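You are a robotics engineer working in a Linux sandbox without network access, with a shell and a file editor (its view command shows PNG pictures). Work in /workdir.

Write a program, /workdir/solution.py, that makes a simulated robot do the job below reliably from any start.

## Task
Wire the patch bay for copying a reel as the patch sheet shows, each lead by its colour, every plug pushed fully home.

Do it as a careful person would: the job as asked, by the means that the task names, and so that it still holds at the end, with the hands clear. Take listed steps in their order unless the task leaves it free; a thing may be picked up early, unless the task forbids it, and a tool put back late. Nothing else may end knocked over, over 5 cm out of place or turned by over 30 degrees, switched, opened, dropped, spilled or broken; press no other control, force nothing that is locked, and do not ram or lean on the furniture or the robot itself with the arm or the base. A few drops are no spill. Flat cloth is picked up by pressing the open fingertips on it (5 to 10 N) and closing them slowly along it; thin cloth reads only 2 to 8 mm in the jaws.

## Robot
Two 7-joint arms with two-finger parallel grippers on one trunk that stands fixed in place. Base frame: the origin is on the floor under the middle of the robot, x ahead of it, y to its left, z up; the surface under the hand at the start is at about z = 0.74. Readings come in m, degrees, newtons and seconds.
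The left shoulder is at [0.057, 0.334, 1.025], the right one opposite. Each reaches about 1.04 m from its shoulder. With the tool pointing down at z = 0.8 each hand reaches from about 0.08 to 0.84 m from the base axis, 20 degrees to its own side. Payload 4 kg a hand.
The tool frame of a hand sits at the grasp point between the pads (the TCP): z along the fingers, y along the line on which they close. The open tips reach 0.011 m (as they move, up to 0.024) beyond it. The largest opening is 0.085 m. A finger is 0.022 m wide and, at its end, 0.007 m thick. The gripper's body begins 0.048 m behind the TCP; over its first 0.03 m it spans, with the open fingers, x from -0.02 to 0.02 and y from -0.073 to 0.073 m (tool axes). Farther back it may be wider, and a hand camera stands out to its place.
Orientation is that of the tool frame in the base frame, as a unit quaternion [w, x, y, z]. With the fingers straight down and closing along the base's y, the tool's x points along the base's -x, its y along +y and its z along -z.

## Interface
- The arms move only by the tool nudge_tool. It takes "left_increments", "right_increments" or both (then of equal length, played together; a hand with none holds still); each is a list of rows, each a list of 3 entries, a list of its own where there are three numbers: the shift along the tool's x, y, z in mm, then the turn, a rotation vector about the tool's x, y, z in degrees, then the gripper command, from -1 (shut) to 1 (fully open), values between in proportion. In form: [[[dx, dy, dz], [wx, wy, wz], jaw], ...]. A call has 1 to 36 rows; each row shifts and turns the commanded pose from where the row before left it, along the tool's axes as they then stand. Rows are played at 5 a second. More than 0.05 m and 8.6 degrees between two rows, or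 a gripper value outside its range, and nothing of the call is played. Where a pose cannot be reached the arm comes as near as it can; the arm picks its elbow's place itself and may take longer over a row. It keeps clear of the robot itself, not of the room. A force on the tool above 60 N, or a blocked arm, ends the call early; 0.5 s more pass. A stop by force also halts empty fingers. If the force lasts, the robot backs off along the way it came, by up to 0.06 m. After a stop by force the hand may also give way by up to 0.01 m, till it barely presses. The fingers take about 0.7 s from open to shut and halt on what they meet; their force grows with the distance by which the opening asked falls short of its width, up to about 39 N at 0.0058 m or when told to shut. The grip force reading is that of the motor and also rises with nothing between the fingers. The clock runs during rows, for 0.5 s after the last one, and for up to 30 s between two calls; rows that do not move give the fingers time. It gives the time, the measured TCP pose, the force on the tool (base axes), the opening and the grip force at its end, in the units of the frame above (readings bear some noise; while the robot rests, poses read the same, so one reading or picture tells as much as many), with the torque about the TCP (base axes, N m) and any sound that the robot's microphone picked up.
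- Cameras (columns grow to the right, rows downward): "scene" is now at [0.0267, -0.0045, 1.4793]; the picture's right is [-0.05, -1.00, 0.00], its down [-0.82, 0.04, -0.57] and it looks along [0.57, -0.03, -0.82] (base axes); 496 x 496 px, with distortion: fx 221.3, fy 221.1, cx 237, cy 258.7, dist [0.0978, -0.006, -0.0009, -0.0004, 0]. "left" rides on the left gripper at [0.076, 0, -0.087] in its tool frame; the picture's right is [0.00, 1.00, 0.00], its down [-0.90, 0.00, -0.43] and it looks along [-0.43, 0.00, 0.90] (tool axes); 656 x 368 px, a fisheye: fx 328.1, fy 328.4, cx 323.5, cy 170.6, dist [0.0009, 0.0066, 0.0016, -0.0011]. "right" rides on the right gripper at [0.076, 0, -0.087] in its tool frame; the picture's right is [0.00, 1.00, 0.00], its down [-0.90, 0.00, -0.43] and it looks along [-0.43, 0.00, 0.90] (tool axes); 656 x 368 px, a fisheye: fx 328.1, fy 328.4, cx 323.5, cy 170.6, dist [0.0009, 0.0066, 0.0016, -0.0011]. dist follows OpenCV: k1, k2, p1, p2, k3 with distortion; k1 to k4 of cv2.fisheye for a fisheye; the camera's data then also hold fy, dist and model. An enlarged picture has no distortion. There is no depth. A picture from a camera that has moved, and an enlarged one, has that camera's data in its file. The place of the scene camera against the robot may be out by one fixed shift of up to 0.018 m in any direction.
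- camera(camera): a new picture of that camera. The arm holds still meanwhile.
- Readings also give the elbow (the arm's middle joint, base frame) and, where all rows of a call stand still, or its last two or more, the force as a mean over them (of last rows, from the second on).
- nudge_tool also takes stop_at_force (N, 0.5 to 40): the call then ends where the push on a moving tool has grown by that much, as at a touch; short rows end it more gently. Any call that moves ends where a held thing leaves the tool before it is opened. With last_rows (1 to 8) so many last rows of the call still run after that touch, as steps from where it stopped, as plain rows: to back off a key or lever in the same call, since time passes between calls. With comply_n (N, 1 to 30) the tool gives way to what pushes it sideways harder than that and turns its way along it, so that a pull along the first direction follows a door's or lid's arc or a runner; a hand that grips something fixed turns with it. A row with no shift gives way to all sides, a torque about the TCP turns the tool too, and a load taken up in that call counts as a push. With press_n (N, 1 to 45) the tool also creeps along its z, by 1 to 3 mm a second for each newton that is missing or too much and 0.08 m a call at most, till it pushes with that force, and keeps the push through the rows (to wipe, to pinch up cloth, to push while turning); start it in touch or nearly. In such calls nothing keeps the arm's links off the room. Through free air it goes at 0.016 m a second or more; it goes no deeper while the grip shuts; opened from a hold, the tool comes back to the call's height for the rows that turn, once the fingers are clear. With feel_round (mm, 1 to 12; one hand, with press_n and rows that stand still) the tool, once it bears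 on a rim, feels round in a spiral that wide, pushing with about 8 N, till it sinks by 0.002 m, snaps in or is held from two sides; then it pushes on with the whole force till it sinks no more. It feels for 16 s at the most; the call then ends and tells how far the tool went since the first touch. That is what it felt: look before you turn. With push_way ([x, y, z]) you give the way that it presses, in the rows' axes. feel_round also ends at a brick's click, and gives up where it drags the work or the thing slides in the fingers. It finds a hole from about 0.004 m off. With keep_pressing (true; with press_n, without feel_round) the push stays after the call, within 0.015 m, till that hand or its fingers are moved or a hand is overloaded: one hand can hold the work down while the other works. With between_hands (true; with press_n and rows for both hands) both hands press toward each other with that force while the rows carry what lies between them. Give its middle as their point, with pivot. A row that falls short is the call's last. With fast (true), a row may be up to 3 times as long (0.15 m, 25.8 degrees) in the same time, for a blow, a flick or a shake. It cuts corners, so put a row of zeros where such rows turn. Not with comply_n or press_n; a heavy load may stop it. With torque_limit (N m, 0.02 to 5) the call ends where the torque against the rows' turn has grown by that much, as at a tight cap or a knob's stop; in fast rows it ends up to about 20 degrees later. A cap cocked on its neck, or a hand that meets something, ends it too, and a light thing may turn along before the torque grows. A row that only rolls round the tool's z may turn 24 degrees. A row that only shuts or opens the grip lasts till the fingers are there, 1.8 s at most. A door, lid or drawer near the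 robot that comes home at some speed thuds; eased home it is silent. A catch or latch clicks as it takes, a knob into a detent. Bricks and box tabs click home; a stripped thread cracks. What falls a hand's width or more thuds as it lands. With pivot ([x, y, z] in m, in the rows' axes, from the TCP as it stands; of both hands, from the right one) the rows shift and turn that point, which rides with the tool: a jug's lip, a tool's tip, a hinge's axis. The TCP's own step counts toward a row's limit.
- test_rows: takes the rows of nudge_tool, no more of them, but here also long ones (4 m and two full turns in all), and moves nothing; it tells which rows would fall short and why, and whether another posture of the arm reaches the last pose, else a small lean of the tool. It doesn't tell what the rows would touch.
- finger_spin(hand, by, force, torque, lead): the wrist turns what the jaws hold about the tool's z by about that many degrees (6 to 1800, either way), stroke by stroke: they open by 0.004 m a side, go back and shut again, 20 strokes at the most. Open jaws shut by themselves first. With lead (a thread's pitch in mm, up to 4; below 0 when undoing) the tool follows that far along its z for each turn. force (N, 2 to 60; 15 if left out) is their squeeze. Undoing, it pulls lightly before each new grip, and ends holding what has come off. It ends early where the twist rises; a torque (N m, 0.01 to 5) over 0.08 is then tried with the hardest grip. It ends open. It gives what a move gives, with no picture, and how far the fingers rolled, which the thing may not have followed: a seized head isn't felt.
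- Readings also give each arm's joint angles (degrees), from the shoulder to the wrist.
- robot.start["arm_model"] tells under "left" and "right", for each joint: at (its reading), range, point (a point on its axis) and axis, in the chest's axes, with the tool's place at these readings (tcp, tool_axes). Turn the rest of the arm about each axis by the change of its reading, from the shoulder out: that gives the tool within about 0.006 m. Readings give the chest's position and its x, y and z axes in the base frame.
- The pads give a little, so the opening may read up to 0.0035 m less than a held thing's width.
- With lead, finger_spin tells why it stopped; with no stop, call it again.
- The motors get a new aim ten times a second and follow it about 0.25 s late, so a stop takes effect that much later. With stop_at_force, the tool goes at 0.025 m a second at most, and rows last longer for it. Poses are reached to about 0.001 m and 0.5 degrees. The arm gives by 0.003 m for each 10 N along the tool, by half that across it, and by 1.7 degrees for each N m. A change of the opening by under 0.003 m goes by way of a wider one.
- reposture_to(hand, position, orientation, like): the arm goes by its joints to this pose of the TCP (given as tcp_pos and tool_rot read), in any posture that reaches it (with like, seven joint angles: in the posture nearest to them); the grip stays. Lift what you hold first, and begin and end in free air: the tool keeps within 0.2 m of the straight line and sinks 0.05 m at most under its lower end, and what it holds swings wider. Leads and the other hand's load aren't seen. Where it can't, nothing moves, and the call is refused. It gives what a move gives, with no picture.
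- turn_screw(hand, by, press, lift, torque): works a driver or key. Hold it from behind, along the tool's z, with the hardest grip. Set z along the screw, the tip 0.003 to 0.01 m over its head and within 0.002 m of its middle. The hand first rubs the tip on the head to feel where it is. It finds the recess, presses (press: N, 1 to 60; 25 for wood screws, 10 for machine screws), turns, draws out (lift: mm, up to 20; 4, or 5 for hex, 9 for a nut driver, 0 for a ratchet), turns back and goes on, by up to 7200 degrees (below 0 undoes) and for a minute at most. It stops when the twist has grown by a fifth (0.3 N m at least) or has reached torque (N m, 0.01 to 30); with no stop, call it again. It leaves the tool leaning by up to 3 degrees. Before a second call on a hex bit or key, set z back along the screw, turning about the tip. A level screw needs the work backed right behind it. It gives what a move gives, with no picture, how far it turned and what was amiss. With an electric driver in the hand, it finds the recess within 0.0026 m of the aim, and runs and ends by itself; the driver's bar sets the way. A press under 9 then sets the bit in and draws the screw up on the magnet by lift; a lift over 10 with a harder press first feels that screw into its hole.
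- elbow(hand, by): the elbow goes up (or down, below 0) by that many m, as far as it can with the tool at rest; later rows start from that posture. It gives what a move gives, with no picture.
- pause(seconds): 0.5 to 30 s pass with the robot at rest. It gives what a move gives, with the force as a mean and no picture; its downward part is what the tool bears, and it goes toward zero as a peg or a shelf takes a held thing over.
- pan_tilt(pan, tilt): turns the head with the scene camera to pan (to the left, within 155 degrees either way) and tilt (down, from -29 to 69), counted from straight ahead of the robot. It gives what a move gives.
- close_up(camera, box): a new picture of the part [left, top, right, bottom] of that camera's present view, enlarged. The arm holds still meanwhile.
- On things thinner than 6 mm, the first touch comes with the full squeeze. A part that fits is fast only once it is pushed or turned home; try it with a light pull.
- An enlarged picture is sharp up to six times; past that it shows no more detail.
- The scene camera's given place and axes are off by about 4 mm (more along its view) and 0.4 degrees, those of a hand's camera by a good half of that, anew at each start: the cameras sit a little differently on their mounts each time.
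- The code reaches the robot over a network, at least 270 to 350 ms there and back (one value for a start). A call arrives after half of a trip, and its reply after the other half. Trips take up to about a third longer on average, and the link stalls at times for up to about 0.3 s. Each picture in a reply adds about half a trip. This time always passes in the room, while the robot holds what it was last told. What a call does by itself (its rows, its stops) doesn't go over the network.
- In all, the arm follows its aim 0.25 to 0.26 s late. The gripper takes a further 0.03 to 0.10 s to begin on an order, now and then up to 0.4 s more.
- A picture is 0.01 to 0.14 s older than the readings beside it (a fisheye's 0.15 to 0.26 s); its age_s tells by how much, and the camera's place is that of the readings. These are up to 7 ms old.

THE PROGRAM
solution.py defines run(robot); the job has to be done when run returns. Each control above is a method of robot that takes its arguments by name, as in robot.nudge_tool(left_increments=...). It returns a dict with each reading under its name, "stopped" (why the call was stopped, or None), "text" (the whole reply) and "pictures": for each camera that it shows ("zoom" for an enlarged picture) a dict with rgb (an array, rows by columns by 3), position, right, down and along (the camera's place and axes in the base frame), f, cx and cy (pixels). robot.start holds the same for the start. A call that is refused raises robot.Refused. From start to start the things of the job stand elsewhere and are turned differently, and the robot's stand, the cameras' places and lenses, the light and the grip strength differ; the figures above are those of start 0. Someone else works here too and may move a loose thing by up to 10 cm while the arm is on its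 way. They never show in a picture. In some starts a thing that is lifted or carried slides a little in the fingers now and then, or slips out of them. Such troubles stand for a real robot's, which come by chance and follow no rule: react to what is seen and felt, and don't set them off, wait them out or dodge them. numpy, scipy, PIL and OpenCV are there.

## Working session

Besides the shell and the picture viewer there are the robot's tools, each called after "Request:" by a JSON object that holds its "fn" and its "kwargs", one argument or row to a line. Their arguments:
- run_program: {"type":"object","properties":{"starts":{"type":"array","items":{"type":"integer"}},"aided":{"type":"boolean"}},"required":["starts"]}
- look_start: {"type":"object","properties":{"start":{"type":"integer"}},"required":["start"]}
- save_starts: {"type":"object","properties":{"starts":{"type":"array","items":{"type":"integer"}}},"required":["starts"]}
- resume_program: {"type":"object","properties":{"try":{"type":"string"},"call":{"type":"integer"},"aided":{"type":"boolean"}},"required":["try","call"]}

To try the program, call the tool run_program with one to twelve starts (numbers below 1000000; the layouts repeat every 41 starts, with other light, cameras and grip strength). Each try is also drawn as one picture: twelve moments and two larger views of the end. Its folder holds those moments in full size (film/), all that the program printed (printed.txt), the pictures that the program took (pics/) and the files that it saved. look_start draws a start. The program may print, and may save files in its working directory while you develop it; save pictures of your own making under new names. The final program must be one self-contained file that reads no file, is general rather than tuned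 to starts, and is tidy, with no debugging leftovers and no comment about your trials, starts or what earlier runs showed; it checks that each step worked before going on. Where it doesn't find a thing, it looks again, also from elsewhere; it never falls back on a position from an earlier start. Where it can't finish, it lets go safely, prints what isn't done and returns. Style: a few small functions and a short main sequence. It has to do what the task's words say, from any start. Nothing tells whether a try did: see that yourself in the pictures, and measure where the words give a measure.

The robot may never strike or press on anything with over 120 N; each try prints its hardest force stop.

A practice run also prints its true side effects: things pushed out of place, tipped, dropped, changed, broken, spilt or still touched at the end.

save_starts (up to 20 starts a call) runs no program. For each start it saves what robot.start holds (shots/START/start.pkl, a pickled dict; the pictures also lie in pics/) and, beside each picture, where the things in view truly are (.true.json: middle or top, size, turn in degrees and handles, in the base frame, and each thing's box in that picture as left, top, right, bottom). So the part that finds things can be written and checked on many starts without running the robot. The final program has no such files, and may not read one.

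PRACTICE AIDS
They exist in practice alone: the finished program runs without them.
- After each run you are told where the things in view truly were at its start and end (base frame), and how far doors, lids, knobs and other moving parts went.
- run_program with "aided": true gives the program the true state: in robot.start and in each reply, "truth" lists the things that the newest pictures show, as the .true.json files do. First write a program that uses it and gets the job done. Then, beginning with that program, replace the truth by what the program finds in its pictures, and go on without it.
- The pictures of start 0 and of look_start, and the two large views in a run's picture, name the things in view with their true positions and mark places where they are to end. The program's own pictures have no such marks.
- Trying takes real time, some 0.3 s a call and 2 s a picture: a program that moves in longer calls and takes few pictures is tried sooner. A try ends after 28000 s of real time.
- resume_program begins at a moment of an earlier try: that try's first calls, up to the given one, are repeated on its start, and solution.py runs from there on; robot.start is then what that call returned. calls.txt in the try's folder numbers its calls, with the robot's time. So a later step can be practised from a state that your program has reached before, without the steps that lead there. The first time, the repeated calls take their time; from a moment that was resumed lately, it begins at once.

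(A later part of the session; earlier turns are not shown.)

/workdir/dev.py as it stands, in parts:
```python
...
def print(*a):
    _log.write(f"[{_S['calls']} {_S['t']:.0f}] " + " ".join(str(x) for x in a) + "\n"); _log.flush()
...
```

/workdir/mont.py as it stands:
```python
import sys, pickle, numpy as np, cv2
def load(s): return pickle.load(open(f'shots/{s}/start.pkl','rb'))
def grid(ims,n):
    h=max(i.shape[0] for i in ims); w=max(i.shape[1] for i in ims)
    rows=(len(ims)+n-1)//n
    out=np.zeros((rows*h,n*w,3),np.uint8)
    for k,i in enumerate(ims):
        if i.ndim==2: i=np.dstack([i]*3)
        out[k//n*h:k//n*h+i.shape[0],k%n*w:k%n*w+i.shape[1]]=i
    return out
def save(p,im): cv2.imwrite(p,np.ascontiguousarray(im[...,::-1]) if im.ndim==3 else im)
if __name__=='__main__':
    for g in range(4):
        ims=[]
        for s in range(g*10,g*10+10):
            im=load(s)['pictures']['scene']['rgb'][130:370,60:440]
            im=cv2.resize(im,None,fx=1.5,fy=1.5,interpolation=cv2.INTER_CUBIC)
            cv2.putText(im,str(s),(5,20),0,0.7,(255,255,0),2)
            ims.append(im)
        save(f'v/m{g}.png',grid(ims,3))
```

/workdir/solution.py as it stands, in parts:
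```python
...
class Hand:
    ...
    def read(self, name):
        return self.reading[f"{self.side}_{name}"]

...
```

Request:
{"fn": "run_program", "kwargs": {
  "starts": [40,74,75,76,78,79,80,83,84,86,87,89]
}}

```text
start 40: the program ran to its end; ended at 1214 s after 564 calls; force stops 0; side effects: none; picture: runs/035_start40/film.png
truly, at the start (base frame, m): patch lead middle [0.587, 0.253, 0.743]; jack plug middle [0.579, 0.121, 0.747], turned 171.0 degrees; jack plug middle [0.623, 0.126, 0.747], turned 113.0 degrees; patch lead middle [0.523, -0.453, 0.743]; jack plug middle [0.456, -0.341, 0.747], turned 154.0 degrees; jack plug middle [0.497, -0.325, 0.747], turned -176.0 degrees; patch lead middle [0.454, 0.106, 0.743]; jack plug middle [0.435, -0.023, 0.747], turned 147.0 degrees; jack plug middle [0.479, -0.022, 0.747], turned 164.0 degrees; patch lead middle [0.606, -0.515, 0.743]; jack plug middle [0.619, -0.385, 0.747], turned 150.0 degrees; jack plug middle [0.662, -0.397, 0.747], turned 83.0 degrees; patch lead middle [0.747, 0.223, 0.743]; jack plug middle [0.701, 0.102, 0.747], turned 98.0 degrees; jack plug middle [0.743, 0.091, 0.747], turned 156.0 degrees; patch sheet middle [0.847, -0.389, 0.873], turned -89.0 degrees
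truly, at the end (base frame, m): patch lead middle [0.667, -0.085, 0.833]; jack plug middle [0.685, -0.023, 0.798], turned 173.0 degrees; jack plug middle [0.625, -0.211, 0.798], turned -115.0 degrees; patch lead middle [0.64, -0.171, 0.825]; jack plug middle [0.685, -0.118, 0.798], turned -4.0 degrees; jack plug middle [0.625, -0.118, 0.798], turned -18.0 degrees; patch lead middle [0.69, -0.227, 0.825]; jack plug middle [0.685, -0.164, 0.798], turned 178.0 degrees; jack plug middle [0.625, -0.259, 0.798], turned -152.0 degrees; patch lead middle [0.635, -0.143, 0.842]; jack plug middle [0.685, -0.211, 0.798], turned 2.0 degrees; jack plug middle [0.625, -0.024, 0.798], turned -39.0 degrees; patch lead middle [0.629, -0.154, 0.851]; jack plug middle [0.625, -0.07, 0.798], turned -177.0 degrees; jack plug middle [0.685, -0.259, 0.798], turned -10.0 degrees
Trying again: the yellow plug had to be moved first
Trying again: the white plug had to be moved first
The bay is wired.

start 74: the program ran to its end; ended at 1477 s after 661 calls; force stops 0; side effects: none; picture: runs/035_start74/film.png
truly, at the start (base frame, m): patch lead middle [0.673, 0.391, 0.743]; jack plug middle [0.625, 0.269, 0.748], turned -138.0 degrees; jack plug middle [0.668, 0.26, 0.747], turned 115.0 degrees; patch lead middle [0.505, -0.273, 0.743]; jack plug middle [0.501, -0.142, 0.747], turned 51.0 degrees; jack plug middle [0.545, -0.148, 0.747], turned 153.0 degrees; patch lead middle [0.62, 0.244, 0.743]; jack plug middle [0.559, 0.128, 0.747], turned 129.0 degrees; jack plug middle [0.6, 0.114, 0.747], turned 142.0 degrees; patch lead middle [0.767, -0.379, 0.743]; jack plug middle [0.728, -0.254, 0.747], turned 174.0 degrees; jack plug middle [0.771, -0.248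, 0.747], turned 95.0 degrees; patch lead middle [0.798, 0.409, 0.743]; jack plug middle [0.749, 0.291, 0.747], turned 70.0 degrees; jack plug middle [0.79, 0.277, 0.747], turned 151.0 degrees; patch sheet middle [0.911, -0.238, 0.873], turned -91.0 degrees
truly, at the end (base frame, m): patch lead middle [0.683, 0.06, 0.822]; jack plug middle [0.675, -0.061, 0.798], turned 128.0 degrees; jack plug middle [0.735, 0.126, 0.798], turned 176.0 degrees; patch lead middle [0.691, -0.023, 0.822]; jack plug middle [0.735, 0.032, 0.798], turned 3.0 degrees; jack plug middle [0.675, 0.032, 0.798], turned -13.0 degrees; patch lead middle [0.746, -0.065, 0.825]; jack plug middle [0.735, -0.014, 0.798], turned 177.0 degrees; jack plug middle [0.675, -0.108, 0.798], turned -156.0 degrees; patch lead middle [0.682, 0.001, 0.837]; jack plug middle [0.735, -0.061, 0.798], turned -8.0 degrees; jack plug middle [0.675, 0.126, 0.798], turned -36.0 degrees; patch lead middle [0.714, -0.005, 0.915]; jack plug middle [0.675, 0.079, 0.798], turned -176.0 degrees; jack plug middle [0.735, -0.109, 0.798], turned -173.0 degrees
Trying again: the yellow plug had to be moved first
Trying again: the red plug had to be moved first
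Trying again: the white plug had to be moved first
Trying again: the white plug had to be moved first
The bay is wired.

start 75: the program ran to its end; ended at 1576 s after 717 calls; force stops 0; side effects: none; picture: runs/035_start75/film.png
truly, at the start (base frame, m): patch lead middle [0.672, 0.298, 0.744]; jack plug middle [0.582, 0.208, 0.747], turned -30.0 degrees; jack plug middle [0.63, 0.168, 0.747], turned -24.0 degrees; patch lead middle [0.467, -0.365, 0.743]; jack plug middle [0.472, -0.234, 0.747], turned 47.0 degrees; jack plug middle [0.515, -0.244, 0.747], turned 149.0 degrees; patch lead middle [0.503, 0.224, 0.743]; jack plug middle [0.468, 0.097, 0.747], turned 140.0 degrees; jack plug middle [0.512, 0.093, 0.747], turned 156.0 degrees; patch lead middle [0.721, -0.465, 0.743]; jack plug middle [0.658, -0.356, 0.747], turned -159.0 degrees; jack plug middle [0.696, -0.334, 0.747], turned 74.0 degrees; patch lead middle [0.673, 0.287, 0.747]; jack plug middle [0.681, 0.162, 0.748], turned -158.0 degrees; jack plug middle [0.709, 0.162, 0.747], turned -162.0 degrees; patch sheet middle [0.846, -0.3, 0.873], turned -90.0 degrees
truly, at the end (base frame, m): patch lead middle [0.664, -0.039, 0.829]; jack plug middle [0.685, 0.027, 0.798], turned 171.0 degrees; jack plug middle [0.625, -0.161, 0.798], turned -106.0 degrees; patch lead middle [0.636, -0.12, 0.828]; jack plug middle [0.685, -0.068, 0.798], turned -2.0 degrees; jack plug middle [0.625, -0.068, 0.798], turned -9.0 degrees; patch lead middle [0.695, -0.164, 0.824]; jack plug middle [0.685, -0.114, 0.798], turned 169.0 degrees; jack plug middle [0.625, -0.209, 0.798], turned -172.0 degrees; patch lead middle [0.676, -0.083, 0.853]; jack plug middle [0.685, -0.161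, 0.798], turned 1.0 degrees; jack plug middle [0.625, 0.026, 0.798], turned -9.0 degrees; patch lead middle [0.621, -0.094, 0.861]; jack plug middle [0.685, -0.208, 0.798], turned -158.0 degrees; jack plug middle [0.625, -0.021, 0.798], turned 171.0 degrees
Trying again: the red plug had to be moved first
Trying again: the green plug had to be moved first
Trying again: the white plug had to be moved first
Trying again: the white plug had to be moved first
Trying again: the white plug had to be moved first
The bay is wired.

start 76: the program ran to its end; ended at 1085 s after 484 calls; force stops 0; side effects: none; picture: runs/035_start76/film.png
truly, at the start (base frame, m): patch lead middle [0.575, 0.379, 0.743]; jack plug middle [0.596, 0.252, 0.747], turned -168.0 degrees; jack plug middle [0.629, 0.258, 0.747], turned 115.0 degrees; patch lead middle [0.569, -0.268, 0.743]; jack plug middle [0.565, -0.137, 0.747], turned 51.0 degrees; jack plug middle [0.608, -0.143, 0.747], turned 153.0 degrees; patch lead middle [0.564, 0.181, 0.743]; jack plug middle [0.569, 0.051, 0.747], turned 108.0 degrees; jack plug middle [0.612, 0.06, 0.747], turned 119.0 degrees; patch lead middle [0.649, -0.416, 0.743]; jack plug middle [0.645, -0.284, 0.747], turned 158.0 degrees; jack plug middle [0.689, -0.291, 0.747], turned 79.0 degrees; patch lead middle [0.774, 0.341, 0.743]; jack plug middle [0.76, 0.211, 0.747], turned 85.0 degrees; jack plug middle [0.803, 0.214, 0.747], turned 167.0 degrees; patch sheet middle [0.891, -0.257, 0.873], turned -88.0 degrees
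truly, at the end (base frame, m): patch lead middle [0.718, 0.01, 0.839]; jack plug middle [0.735, 0.076, 0.798], turned 176.0 degrees; jack plug middle [0.675, -0.111, 0.798], turned -31.0 degrees; patch lead middle [0.685, -0.068, 0.824]; jack plug middle [0.735, -0.018, 0.798], turned 5.0 degrees; jack plug middle [0.675, -0.017, 0.798], turned -17.0 degrees; patch lead middle [0.746, -0.116, 0.825]; jack plug middle [0.735, -0.064, 0.798], turned 174.0 degrees; jack plug middle [0.675, -0.158, 0.798], turned -157.0 degrees; patch lead middle [0.695, -0.048, 0.835]; jack plug middle [0.735, -0.111, 0.798], turned 8.0 degrees; jack plug middle [0.675, 0.076, 0.798], turned -30.0 degrees; patch lead middle [0.704, -0.046, 0.845]; jack plug middle [0.675, 0.029, 0.798], turned -177.0 degrees; jack plug middle [0.735, -0.159, 0.798], turned -19.0 degrees
Trying again: the yellow plug had to be moved first
The bay is wired.

start 78: the program ran to its end; ended at 1057 s after 474 calls; force stops 0; side effects: none; picture: runs/035_start78/film.png
truly, at the start (base frame, m): patch lead middle [0.641, 0.391, 0.744]; jack plug middle [0.552, 0.295, 0.747], turned 146.0 degrees; jack plug middle [0.587, 0.271, 0.747], turned 149.0 degrees; patch lead middle [0.448, -0.313, 0.743]; jack plug middle [0.46, -0.183, 0.747], turned 44.0 degrees; jack plug middle [0.502, -0.194, 0.747], turned 146.0 degrees; patch lead middle [0.483, 0.297, 0.743]; jack plug middle [0.499, 0.167, 0.747], turned 167.0 degrees; jack plug middle [0.541, 0.179, 0.747], turned 176.0 degrees; patch lead middle [0.604, -0.382, 0.743]; jack plug middle [0.62, -0.252, 0.747], turned 150.0 degrees; jack plug middle [0.662, -0.265, 0.747], turned 71.0 degrees; patch lead middle [0.676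, 0.411, 0.745]; jack plug middle [0.697, 0.28, 0.747], turned 10.0 degrees; jack plug middle [0.736, 0.296, 0.747], turned 19.0 degrees; patch sheet middle [0.837, -0.212, 0.873], turned -91.0 degrees
truly, at the end (base frame, m): patch lead middle [0.632, 0.064, 0.843]; jack plug middle [0.685, 0.126, 0.798], turned 170.0 degrees; jack plug middle [0.625, -0.061, 0.798], turned -74.0 degrees; patch lead middle [0.636, -0.018, 0.822]; jack plug middle [0.685, 0.032, 0.798], turned 3.0 degrees; jack plug middle [0.625, 0.032, 0.798], turned -14.0 degrees; patch lead middle [0.67, -0.062, 0.834]; jack plug middle [0.685, -0.015, 0.798], turned 176.0 degrees; jack plug middle [0.625, -0.109, 0.798], turned -151.0 degrees; patch lead middle [0.635, 0.009, 0.847]; jack plug middle [0.685, -0.061, 0.798], turned 3.0 degrees; jack plug middle [0.625, 0.127, 0.798], turned -31.0 degrees; patch lead middle [0.643, -0.008, 0.857]; jack plug middle [0.625, 0.079, 0.798], turned -178.0 degrees; jack plug middle [0.685, -0.109, 0.798], turned -3.0 degrees
Trying again: the yellow plug had to be moved first
The bay is wired.

start 79: the program ran to its end; ended at 1238 s after 569 calls; force stops 0; side effects: none; picture: runs/035_start79/film.png
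truly, at the start (base frame, m): patch lead middle [0.648, 0.332, 0.743]; jack plug middle [0.598, 0.21, 0.747], turned 152.0 degrees; jack plug middle [0.641, 0.201, 0.747], turned 94.0 degrees; patch lead middle [0.574, -0.441, 0.743]; jack plug middle [0.551, -0.312, 0.747], turned 60.0 degrees; jack plug middle [0.595, -0.312, 0.747], turned 161.0 degrees; patch lead middle [0.512, 0.181, 0.743]; jack plug middle [0.532, 0.051, 0.747], turned 163.0 degrees; jack plug middle [0.574, 0.065, 0.747], turned -180.0 degrees; patch lead middle [0.657, -0.485, 0.743]; jack plug middle [0.671, -0.354, 0.747], turned 151.0 degrees; jack plug middle [0.714, -0.366, 0.747], turned 72.0 degrees; patch lead middle [0.74, 0.323, 0.743]; jack plug middle [0.694, 0.2, 0.747], turned 71.0 degrees; jack plug middle [0.737, 0.192, 0.747], turned 152.0 degrees; patch sheet middle [0.875, -0.29, 0.873], turned -92.0 degrees
truly, at the end (base frame, m): patch lead middle [0.717, -0.041, 0.837]; jack plug middle [0.735, 0.026, 0.798], turned 175.0 degrees; jack plug middle [0.675, -0.161, 0.798], turned -34.0 degrees; patch lead middle [0.698, -0.132, 0.827]; jack plug middle [0.735, -0.068, 0.798], turned -2.0 degrees; jack plug middle [0.675, -0.068, 0.798], turned -24.0 degrees; patch lead middle [0.747, -0.165, 0.825]; jack plug middle [0.735, -0.114, 0.798], turned 177.0 degrees; jack plug middle [0.675, -0.208, 0.798], turned -159.0 degrees; patch lead middle [0.687, -0.094, 0.835]; jack plug middle [0.735, -0.161, 0.798], turned 6.0 degrees; jack plug middle [0.675, 0.026, 0.798], turned -30.0 degrees; patch lead middle [0.671, -0.102, 0.856]; jack plug middle [0.675, -0.021, 0.798], turned 177.0 degrees; jack plug middle [0.735, -0.209, 0.798], turned -10.0 degrees
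Trying again: the yellow plug had to be moved first
The bay is wired.

start 80: the program ran to its end; ended at 1854 s after 878 calls; force stops 0; side effects: none; picture: runs/035_start80/film.png
truly, at the start (base frame, m): patch lead middle [0.589, 0.274, 0.744]; jack plug middle [0.515, 0.168, 0.747], turned -21.0 degrees; jack plug middle [0.551, 0.147, 0.747], turned -25.0 degrees; patch lead middle [0.473, -0.359, 0.743]; jack plug middle [0.449, -0.23, 0.747], turned 60.0 degrees; jack plug middle [0.493, -0.229, 0.747], turned 161.0 degrees; patch lead middle [0.428, 0.099, 0.743]; jack plug middle [0.451, -0.03, 0.747], turned 165.0 degrees; jack plug middle [0.492, -0.015, 0.747], turned -178.0 degrees; patch lead middle [0.655, -0.513, 0.743]; jack plug middle [0.59, -0.405, 0.747], turned -158.0 degrees; jack plug middle [0.628, -0.383, 0.747], turned 85.0 degrees; patch lead middle [0.622, 0.273, 0.746]; jack plug middle [0.611, 0.141, 0.748], turned -169.0 degrees; jack plug middle [0.659, 0.148, 0.747], turned -172.0 degrees; patch sheet middle [0.791, -0.445, 0.873], turned -92.0 degrees
truly, at the end (base frame, m): patch lead middle [0.585, -0.087, 0.83]; jack plug middle [0.635, -0.023, 0.798], turned -175.0 degrees; jack plug middle [0.575, -0.212, 0.798], turned -156.0 degrees; patch lead middle [0.587, -0.169, 0.824]; jack plug middle [0.635, -0.118, 0.798], turned -3.0 degrees; jack plug middle [0.575, -0.118, 0.798], turned -19.0 degrees; patch lead middle [0.635, -0.229, 0.824]; jack plug middle [0.635, -0.164, 0.798], turned -177.0 degrees; jack plug middle [0.575, -0.258, 0.798], turned -180.0 degrees; patch lead middle [0.617, -0.117, 0.861]; jack plug middle [0.635, -0.211, 0.798], turned 0.0 degrees; jack plug middle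 [0.575, -0.023, 0.798], turned 140.0 degrees; patch lead middle [0.585, -0.155, 0.854]; jack plug middle [0.575, -0.071, 0.798], turned -169.0 degrees; jack plug middle [0.635, -0.258, 0.798], turned -1.0 degrees
Trying again: the yellow plug had to be moved first
Trying again: the red plug had to be moved first
Trying again: the green plug had to be moved first
Trying again: the pin does not find its socket
The bay is wired.

start 83: the program ran to its end; ended at 1313 s after 590 calls; force stops 0; side effects: none; picture: runs/035_start83/film.png
truly, at the start (base frame, m): patch lead middle [0.551, 0.414, 0.743]; jack plug middle [0.585, 0.287, 0.747], turned -170.0 degrees; jack plug middle [0.625, 0.305, 0.747], turned 138.0 degrees; patch lead middle [0.491, -0.157, 0.743]; jack plug middle [0.453, -0.031, 0.747], turned 66.0 degrees; jack plug middle [0.497, -0.026, 0.747], turned 168.0 degrees; patch lead middle [0.469, 0.414, 0.743]; jack plug middle [0.439, 0.286, 0.747], turned 150.0 degrees; jack plug middle [0.483, 0.284, 0.747], turned 152.0 degrees; patch lead middle [0.705, -0.305, 0.743]; jack plug middle [0.643, -0.191, 0.747], turned -169.0 degrees; jack plug middle [0.684, -0.175, 0.747], turned 151.0 degrees; patch lead middle [0.737, 0.419, 0.743]; jack plug middle [0.709, 0.291, 0.747], turned 79.0 degrees; jack plug middle [0.753, 0.289, 0.747], turned 161.0 degrees; patch sheet middle [0.843, -0.224, 0.873], turned -90.0 degrees
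truly, at the end (base frame, m): patch lead middle [0.665, 0.115, 0.832]; jack plug middle [0.685, 0.176, 0.798], turned 170.0 degrees; jack plug middle [0.625, -0.011, 0.798], turned -107.0 degrees; patch lead middle [0.637, 0.042, 0.829]; jack plug middle [0.685, 0.083, 0.798], turned -8.0 degrees; jack plug middle [0.625, 0.083, 0.798], turned -26.0 degrees; patch lead middle [0.697, -0.015, 0.826]; jack plug middle [0.685, 0.036, 0.798], turned 175.0 degrees; jack plug middle [0.625, -0.058, 0.798], turned -161.0 degrees; patch lead middle [0.645, 0.053, 0.836]; jack plug middle [0.685, -0.011, 0.798], turned -1.0 degrees; jack plug middle [0.625, 0.176, 0.798], turned -30.0 degrees; patch lead middle [0.649, 0.044, 0.862]; jack plug middle [0.625, 0.13, 0.798], turned 179.0 degrees; jack plug middle [0.685, -0.058, 0.798], turned -18.0 degrees
Trying again: the green plug had to be moved first
The bay is wired.

start 84: the program ran to its end; ended at 1157 s after 529 calls; force stops 0; side effects: none; picture: runs/035_start84/film.png
truly, at the start (base frame, m): patch lead middle [0.62, 0.391, 0.743]; jack plug middle [0.593, 0.262, 0.747], turned 163.0 degrees; jack plug middle [0.637, 0.26, 0.747], turned 105.0 degrees; patch lead middle [0.465, -0.268, 0.743]; jack plug middle [0.511, -0.146, 0.747], turned 29.0 degrees; jack plug middle [0.549, -0.168, 0.747], turned 130.0 degrees; patch lead middle [0.48, 0.221, 0.743]; jack plug middle [0.518, 0.096, 0.747], turned 172.0 degrees; jack plug middle [0.557, 0.115, 0.747], turned -172.0 degrees; patch lead middle [0.616, -0.444, 0.743]; jack plug middle [0.618, -0.313, 0.747], turned 156.0 degrees; jack plug middle [0.661, -0.321, 0.747], turned 77.0 degrees; patch lead middle [0.718, 0.368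, 0.743]; jack plug middle [0.696, 0.239, 0.747], turned 82.0 degrees; jack plug middle [0.74, 0.239, 0.747], turned 164.0 degrees; patch sheet middle [0.842, -0.269, 0.873], turned -99.0 degrees
truly, at the end (base frame, m): patch lead middle [0.665, 0.01, 0.836]; jack plug middle [0.685, 0.076, 0.798], turned 170.0 degrees; jack plug middle [0.625, -0.111, 0.798], turned -27.0 degrees; patch lead middle [0.64, -0.07, 0.822]; jack plug middle [0.685, -0.018, 0.798], turned 2.0 degrees; jack plug middle [0.625, -0.018, 0.798], turned -20.0 degrees; patch lead middle [0.677, -0.125, 0.835]; jack plug middle [0.685, -0.065, 0.798], turned -173.0 degrees; jack plug middle [0.625, -0.158, 0.798], turned -153.0 degrees; patch lead middle [0.633, -0.046, 0.838]; jack plug middle [0.685, -0.111, 0.798], turned 2.0 degrees; jack plug middle [0.625, 0.076, 0.798], turned -26.0 degrees; patch lead middle [0.649, -0.051, 0.841]; jack plug middle [0.625, 0.029, 0.798], turned -170.0 degrees; jack plug middle [0.685, -0.159, 0.798], turned -27.0 degrees
The bay is wired.

start 86: the program ran to its end; ended at 1315 s after 606 calls; force stops 0; side effects: none; picture: runs/035_start86/film.png
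truly, at the start (base frame, m): patch lead middle [0.551, 0.197, 0.743]; jack plug middle [0.561, 0.066, 0.747], turned 76.0 degrees; jack plug middle [0.604, 0.077, 0.747], turned 135.0 degrees; patch lead middle [0.565, -0.306, 0.743]; jack plug middle [0.478, -0.212, 0.747], turned 175.0 degrees; jack plug middle [0.512, -0.184, 0.747], turned -170.0 degrees; patch lead middle [0.54, 0.061, 0.743]; jack plug middle [0.518, -0.047, 0.747], turned 45.0 degrees; jack plug middle [0.557, -0.068, 0.747], turned 140.0 degrees; patch lead middle [0.622, -0.544, 0.743]; jack plug middle [0.611, -0.413, 0.747], turned 162.0 degrees; jack plug middle [0.654, -0.416, 0.747], turned 84.0 degrees; patch lead middle [0.721, 0.231, 0.743]; jack plug middle [0.658, 0.116, 0.747], turned 63.0 degrees; jack plug middle [0.7, 0.102, 0.747], turned 145.0 degrees; patch sheet middle [0.832, -0.414, 0.873], turned -99.0 degrees
truly, at the end (base frame, m): patch lead middle [0.647, -0.094, 0.841]; jack plug middle [0.685, -0.023, 0.798], turned 177.0 degrees; jack plug middle [0.625, -0.211, 0.798], turned -21.0 degrees; patch lead middle [0.673, -0.171, 0.825]; jack plug middle [0.685, -0.118, 0.798], turned 8.0 degrees; jack plug middle [0.625, -0.117, 0.798], turned -9.0 degrees; patch lead middle [0.644, -0.149, 0.832]; jack plug middle [0.685, -0.164, 0.798], turned 173.0 degrees; jack plug middle [0.625, -0.258, 0.798], turned -141.0 degrees; patch lead middle [0.681, -0.128, 0.852]; jack plug middle [0.685, -0.211, 0.798], turned 9.0 degrees; jack plug middle [0.625, -0.024, 0.798], turned -11.0 degrees; patch lead middle [0.639, -0.154, 0.842]; jack plug middle [0.625, -0.071, 0.798], turned -180.0 degrees; jack plug middle [0.685, -0.259, 0.798], turned -3.0 degrees
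Trying again: the blue plug had to be moved first
Trying again: the yellow plug had to be moved first
Trying again: the white plug had to be moved first
The bay is wired.

start 87: the program ran to its end; ended at 1156 s after 505 calls; force stops 0; side effects: none; picture: runs/035_start87/film.png
truly, at the start (base frame, m): patch lead middle [0.666, 0.377, 0.743]; jack plug middle [0.617, 0.256, 0.747], turned 153.0 degrees; jack plug middle [0.66, 0.246, 0.747], turned 86.0 degrees; patch lead middle [0.477, -0.358, 0.742]; jack plug middle [0.532, -0.239, 0.747], turned -34.0 degrees; jack plug middle [0.568, -0.264, 0.747], turned -34.0 degrees; patch lead middle [0.578, 0.155, 0.743]; jack plug middle [0.555, 0.027, 0.747], turned 154.0 degrees; jack plug middle [0.598, 0.026, 0.747], turned 158.0 degrees; patch lead middle [0.67, -0.447, 0.743]; jack plug middle [0.686, -0.316, 0.747], turned 150.0 degrees; jack plug middle [0.728, -0.329, 0.747], turned 71.0 degrees; patch lead middle [0.795, 0.378, 0.743]; jack plug middle [0.755, 0.253, 0.747], turned 73.0 degrees; jack plug middle [0.798, 0.247, 0.747], turned 155.0 degrees; patch sheet middle [0.89, -0.31, 0.873], turned -93.0 degrees
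truly, at the end (base frame, m): patch lead middle [0.715, 0.009, 0.834]; jack plug middle [0.735, 0.076, 0.798], turned 175.0 degrees; jack plug middle [0.675, -0.111, 0.798], turned -29.0 degrees; patch lead middle [0.686, -0.068, 0.823]; jack plug middle [0.735, -0.018, 0.798], turned 9.0 degrees; jack plug middle [0.675, -0.018, 0.798], turned -12.0 degrees; patch lead middle [0.746, -0.116, 0.825]; jack plug middle [0.735, -0.064, 0.798], turned 178.0 degrees; jack plug middle [0.675, -0.158, 0.798], turned -159.0 degrees; patch lead middle [0.682, -0.047, 0.84]; jack plug middle [0.735, -0.111, 0.798], turned 5.0 degrees; jack plug middle [0.675, 0.076, 0.798], turned -27.0 degrees; patch lead middle [0.697, -0.051, 0.863]; jack plug middle [0.675, 0.03, 0.798], turned -179.0 degrees; jack plug middle [0.735, -0.158, 0.798], turned -15.0 degrees
Trying again: the yellow plug had to be moved first
Trying again: the white plug had to be moved first
The bay is wired.

start 89: the program ran to its end; ended at 1075 s after 492 calls; force stops 0; side effects: none; picture: runs/035_start89/film.png
truly, at the start (base frame, m): patch lead middle [0.515, 0.367, 0.743]; jack plug middle [0.515, 0.236, 0.747], turned 173.0 degrees; jack plug middle [0.558, 0.243, 0.747], turned 147.0 degrees; patch lead middle [0.413, -0.364, 0.743]; jack plug middle [0.472, -0.247, 0.747], turned 15.0 degrees; jack plug middle [0.507, -0.273, 0.747], turned 124.0 degrees; patch lead middle [0.468, 0.209, 0.743]; jack plug middle [0.42, 0.089, 0.747], turned 133.0 degrees; jack plug middle [0.462, 0.076, 0.747], turned 151.0 degrees; patch lead middle [0.609, -0.418, 0.743]; jack plug middle [0.584, -0.289, 0.747], turned 168.0 degrees; jack plug middle [0.628, -0.288, 0.747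], turned 89.0 degrees; patch lead middle [0.588, 0.295, 0.743]; jack plug middle [0.629, 0.168, 0.747], turned 105.0 degrees; jack plug middle [0.664, 0.194, 0.747], turned -155.0 degrees; return box leaflet middle [0.831, 0.2, 0.873], turned 90.0 degrees
truly, at the end (base frame, m): patch lead middle [0.593, 0.021, 0.844]; jack plug middle [0.635, 0.076, 0.798], turned 175.0 degrees; jack plug middle [0.575, -0.111, 0.798], turned -94.0 degrees; patch lead middle [0.587, -0.054, 0.828]; jack plug middle [0.635, -0.017, 0.798], turned -2.0 degrees; jack plug middle [0.575, -0.017, 0.798], turned -38.0 degrees; patch lead middle [0.639, -0.118, 0.837]; jack plug middle [0.635, -0.065, 0.798], turned 176.0 degrees; jack plug middle [0.575, -0.158, 0.798], turned 166.0 degrees; patch lead middle [0.587, -0.037, 0.841]; jack plug middle [0.635, -0.111, 0.798], turned 4.0 degrees; jack plug middle [0.575, 0.076, 0.798], turned -24.0 degrees; patch lead middle [0.618, -0.045, 0.868]; jack plug middle [0.635, -0.159, 0.798], turned 90.0 degrees; jack plug middle [0.575, 0.029, 0.798], turned 178.0 degrees
Trying again: the yellow plug had to be moved first
The bay is wired.
```

```bash
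cd /workdir && md5sum solution.py runs/035_start40/solution.py && ls runs/035_start40 runs/035_start40/film && ls runs/035_start40/pics | tail -12 && head -12 runs/035_start40/calls.txt && grep -l -i -E 'thud|left the tool' -r runs/035_start*/calls.txt runs/035_start*/printed.txt; cat runs/035_start*/printed.txt | sed -E 's/the (red|blue|green|yellow|white) /the X /' | sort | uniq -c
```

```text
31c815c10f85f8c8fcb1b0e2df414de7  solution.py
31c815c10f85f8c8fcb1b0e2df414de7  runs/035_start40/solution.py
runs/035_start40:
calls.txt
film
film.png
pics
printed.txt
solution.py

runs/035_start40/film:
00_0s.png
01_29s.png
02_72s.png
03_128s.png
04_187s.png
05_279s.png
06_395s.png
07_545s.png
08_722s.png
09_894s.png
10_1054s.png
11_1214s.png
543_zoom.json
543_zoom.png
558_zoom.json
558_zoom.png
616_zoom.json
616_zoom.png
617_zoom.json
617_zoom.png
618_zoom.json
618_zoom.png
619_zoom.json
619_zoom.png
1 0.2 s camera
2 1.6 s pause
3 1.9 s camera
4 3.3 s pause
5 3.6 s camera
6 4.9 s nudge_tool
7 9.1 s reposture_to
8 10.3 s nudge_tool
9 13.4 s reposture_to
10 14.8 s pan_tilt
11 15.1 s camera
12 15.6 s close_up
     12 The bay is wired.
     24 Trying again: the X plug had to be moved first
      1 Trying again: the pin does not find its socket
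```

View /workdir/runs/035_start40/film.png

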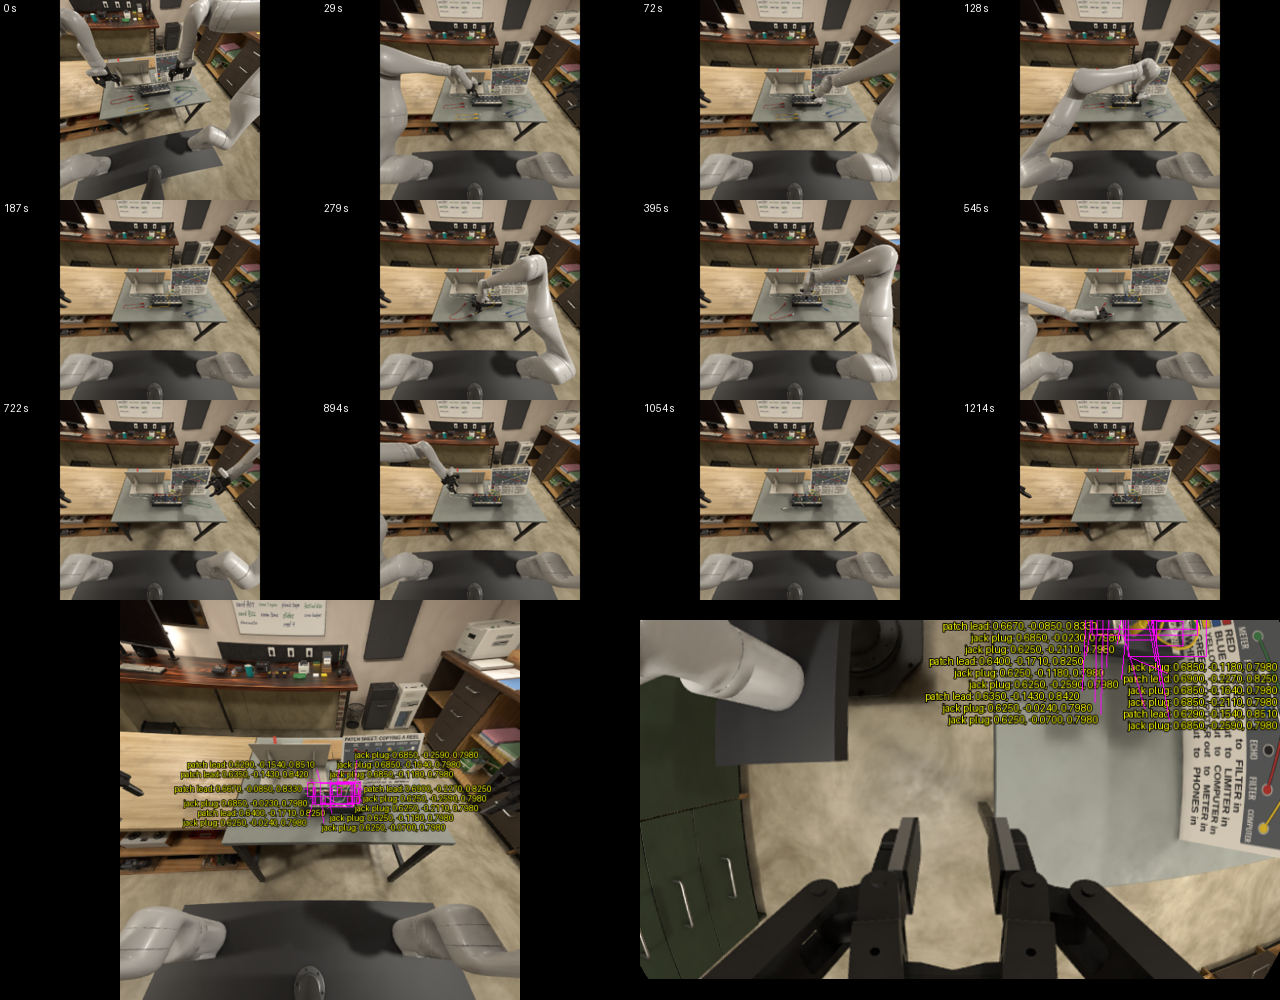

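```bash
cd /workdir && md5sum solution.py && wc -l solution.py && python -c "import ast;ast.parse(open('solution.py').read());print('ok')" && ls runs | grep '^035' && cat gp.py | head -30 && for d in runs/035_start*; do echo $d $(ls $d/pics/*_zoom.png | tail -n 5 | xargs -n1 basename); done
```

```text
31c815c10f85f8c8fcb1b0e2df414de7  solution.py
1317 solution.py
ok
035_start40
035_start74
035_start75
035_start76
035_start78
035_start79
035_start80
035_start83
035_start84
035_start86
035_start87
035_start89
import sys, cv2, numpy as np, pickle
from mont import grid, save
out,n,sc=sys.argv[1],int(sys.argv[2]),float(sys.argv[3])
ims=[]
for f in sys.argv[4:]:
    im=pickle.load(open(f,'rb'))['rgb'] if f.endswith('pkl') else cv2.imread(f)[...,::-1]
    k=sc/im.shape[1]
    im=cv2.resize(np.ascontiguousarray(im),None,fx=k,fy=k,interpolation=cv2.INTER_AREA if k<1 else cv2.INTER_CUBIC)
    cv2.putText(im,f.split('/')[-1][:-4],(3,14),0,0.45,(255,255,0),1); ims.append(im)
save(out,grid(ims,n))
runs/035_start40 558_zoom.png 616_zoom.png 617_zoom.png 618_zoom.png 619_zoom.png
runs/035_start74 696_zoom.png 717_zoom.png 718_zoom.png 719_zoom.png 720_zoom.png
runs/035_start75 758_zoom.png 776_zoom.png 777_zoom.png 778_zoom.png 779_zoom.png
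runs/035_start76 517_zoom.png 535_zoom.png 536_zoom.png 537_zoom.png 538_zoom.png
runs/035_start78 510_zoom.png 525_zoom.png 526_zoom.png 527_zoom.png 528_zoom.png
runs/035_start79 605_zoom.png 622_zoom.png 623_zoom.png 624_zoom.png 625_zoom.png
runs/035_start80 713_zoom.png 938_zoom.png 939_zoom.png 940_zoom.png 941_zoom.png
runs/035_start83 596_zoom.png 643_zoom.png 644_zoom.png 645_zoom.png 646_zoom.png
runs/035_start84 506_zoom.png 583_zoom.png 584_zoom.png 585_zoom.png 586_zoom.png
runs/035_start86 640_zoom.png 659_zoom.png 660_zoom.png 661_zoom.png 662_zoom.png
runs/035_start87 542_zoom.png 557_zoom.png 558_zoom.png 559_zoom.png 560_zoom.png
runs/035_start89 519_zoom.png 544_zoom.png 545_zoom.png 546_zoom.png 547_zoom.png
```

```bash
cd /workdir && for d in runs/035_start*; do echo "== $d"; tail -n 6 $d/printed.txt; done; grep -nE "open\(|pickle|truth|imwrite|\.save\(|start [0-9]|TODO|debug" solution.py
```

```text
== runs/035_start40
Trying again: the yellow plug had to be moved first
Trying again: the white plug had to be moved first
The bay is wired.
== runs/035_start74
Trying again: the yellow plug had to be moved first
Trying again: the red plug had to be moved first
Trying again: the white plug had to be moved first
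Trying again: the white plug had to be moved first
The bay is wired.
== runs/035_start75
Trying again: the red plug had to be moved first
Trying again: the green plug had to be moved first
Trying again: the white plug had to be moved first
Trying again: the white plug had to be moved first
Trying again: the white plug had to be moved first
The bay is wired.
== runs/035_start76
Trying again: the yellow plug had to be moved first
The bay is wired.
== runs/035_start78
Trying again: the yellow plug had to be moved first
The bay is wired.
== runs/035_start79
Trying again: the yellow plug had to be moved first
The bay is wired.
== runs/035_start80
Trying again: the yellow plug had to be moved first
Trying again: the red plug had to be moved first
Trying again: the green plug had to be moved first
Trying again: the pin does not find its socket
The bay is wired.
== runs/035_start83
Trying again: the green plug had to be moved first
The bay is wired.
== runs/035_start84
The bay is wired.
== runs/035_start86
Trying again: the blue plug had to be moved first
Trying again: the yellow plug had to be moved first
Trying again: the white plug had to be moved first
The bay is wired.
== runs/035_start87
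Trying again: the yellow plug had to be moved first
Trying again: the white plug had to be moved first
The bay is wired.
== runs/035_start89
Trying again: the yellow plug had to be moved first
The bay is wired.
```

```bash
cd /workdir && mkdir -p v && fs=$(for d in runs/035_start*; do ls $d/pics/*_zoom.png | tail -n 4 | head -n 1; done) && python gp.py v/final_a.png 3 620 $(echo $fs | cut -d' ' -f1-6) && python gp.py v/final_b.png 3 620 $(echo $fs | cut -d' ' -f7-12) && echo $fs
```

```text
runs/035_start40/pics/616_zoom.png runs/035_start74/pics/717_zoom.png runs/035_start75/pics/776_zoom.png runs/035_start76/pics/535_zoom.png runs/035_start78/pics/525_zoom.png runs/035_start79/pics/622_zoom.png runs/035_start80/pics/938_zoom.png runs/035_start83/pics/643_zoom.png runs/035_start84/pics/583_zoom.png runs/035_start86/pics/659_zoom.png runs/035_start87/pics/557_zoom.png runs/035_start89/pics/544_zoom.png
```

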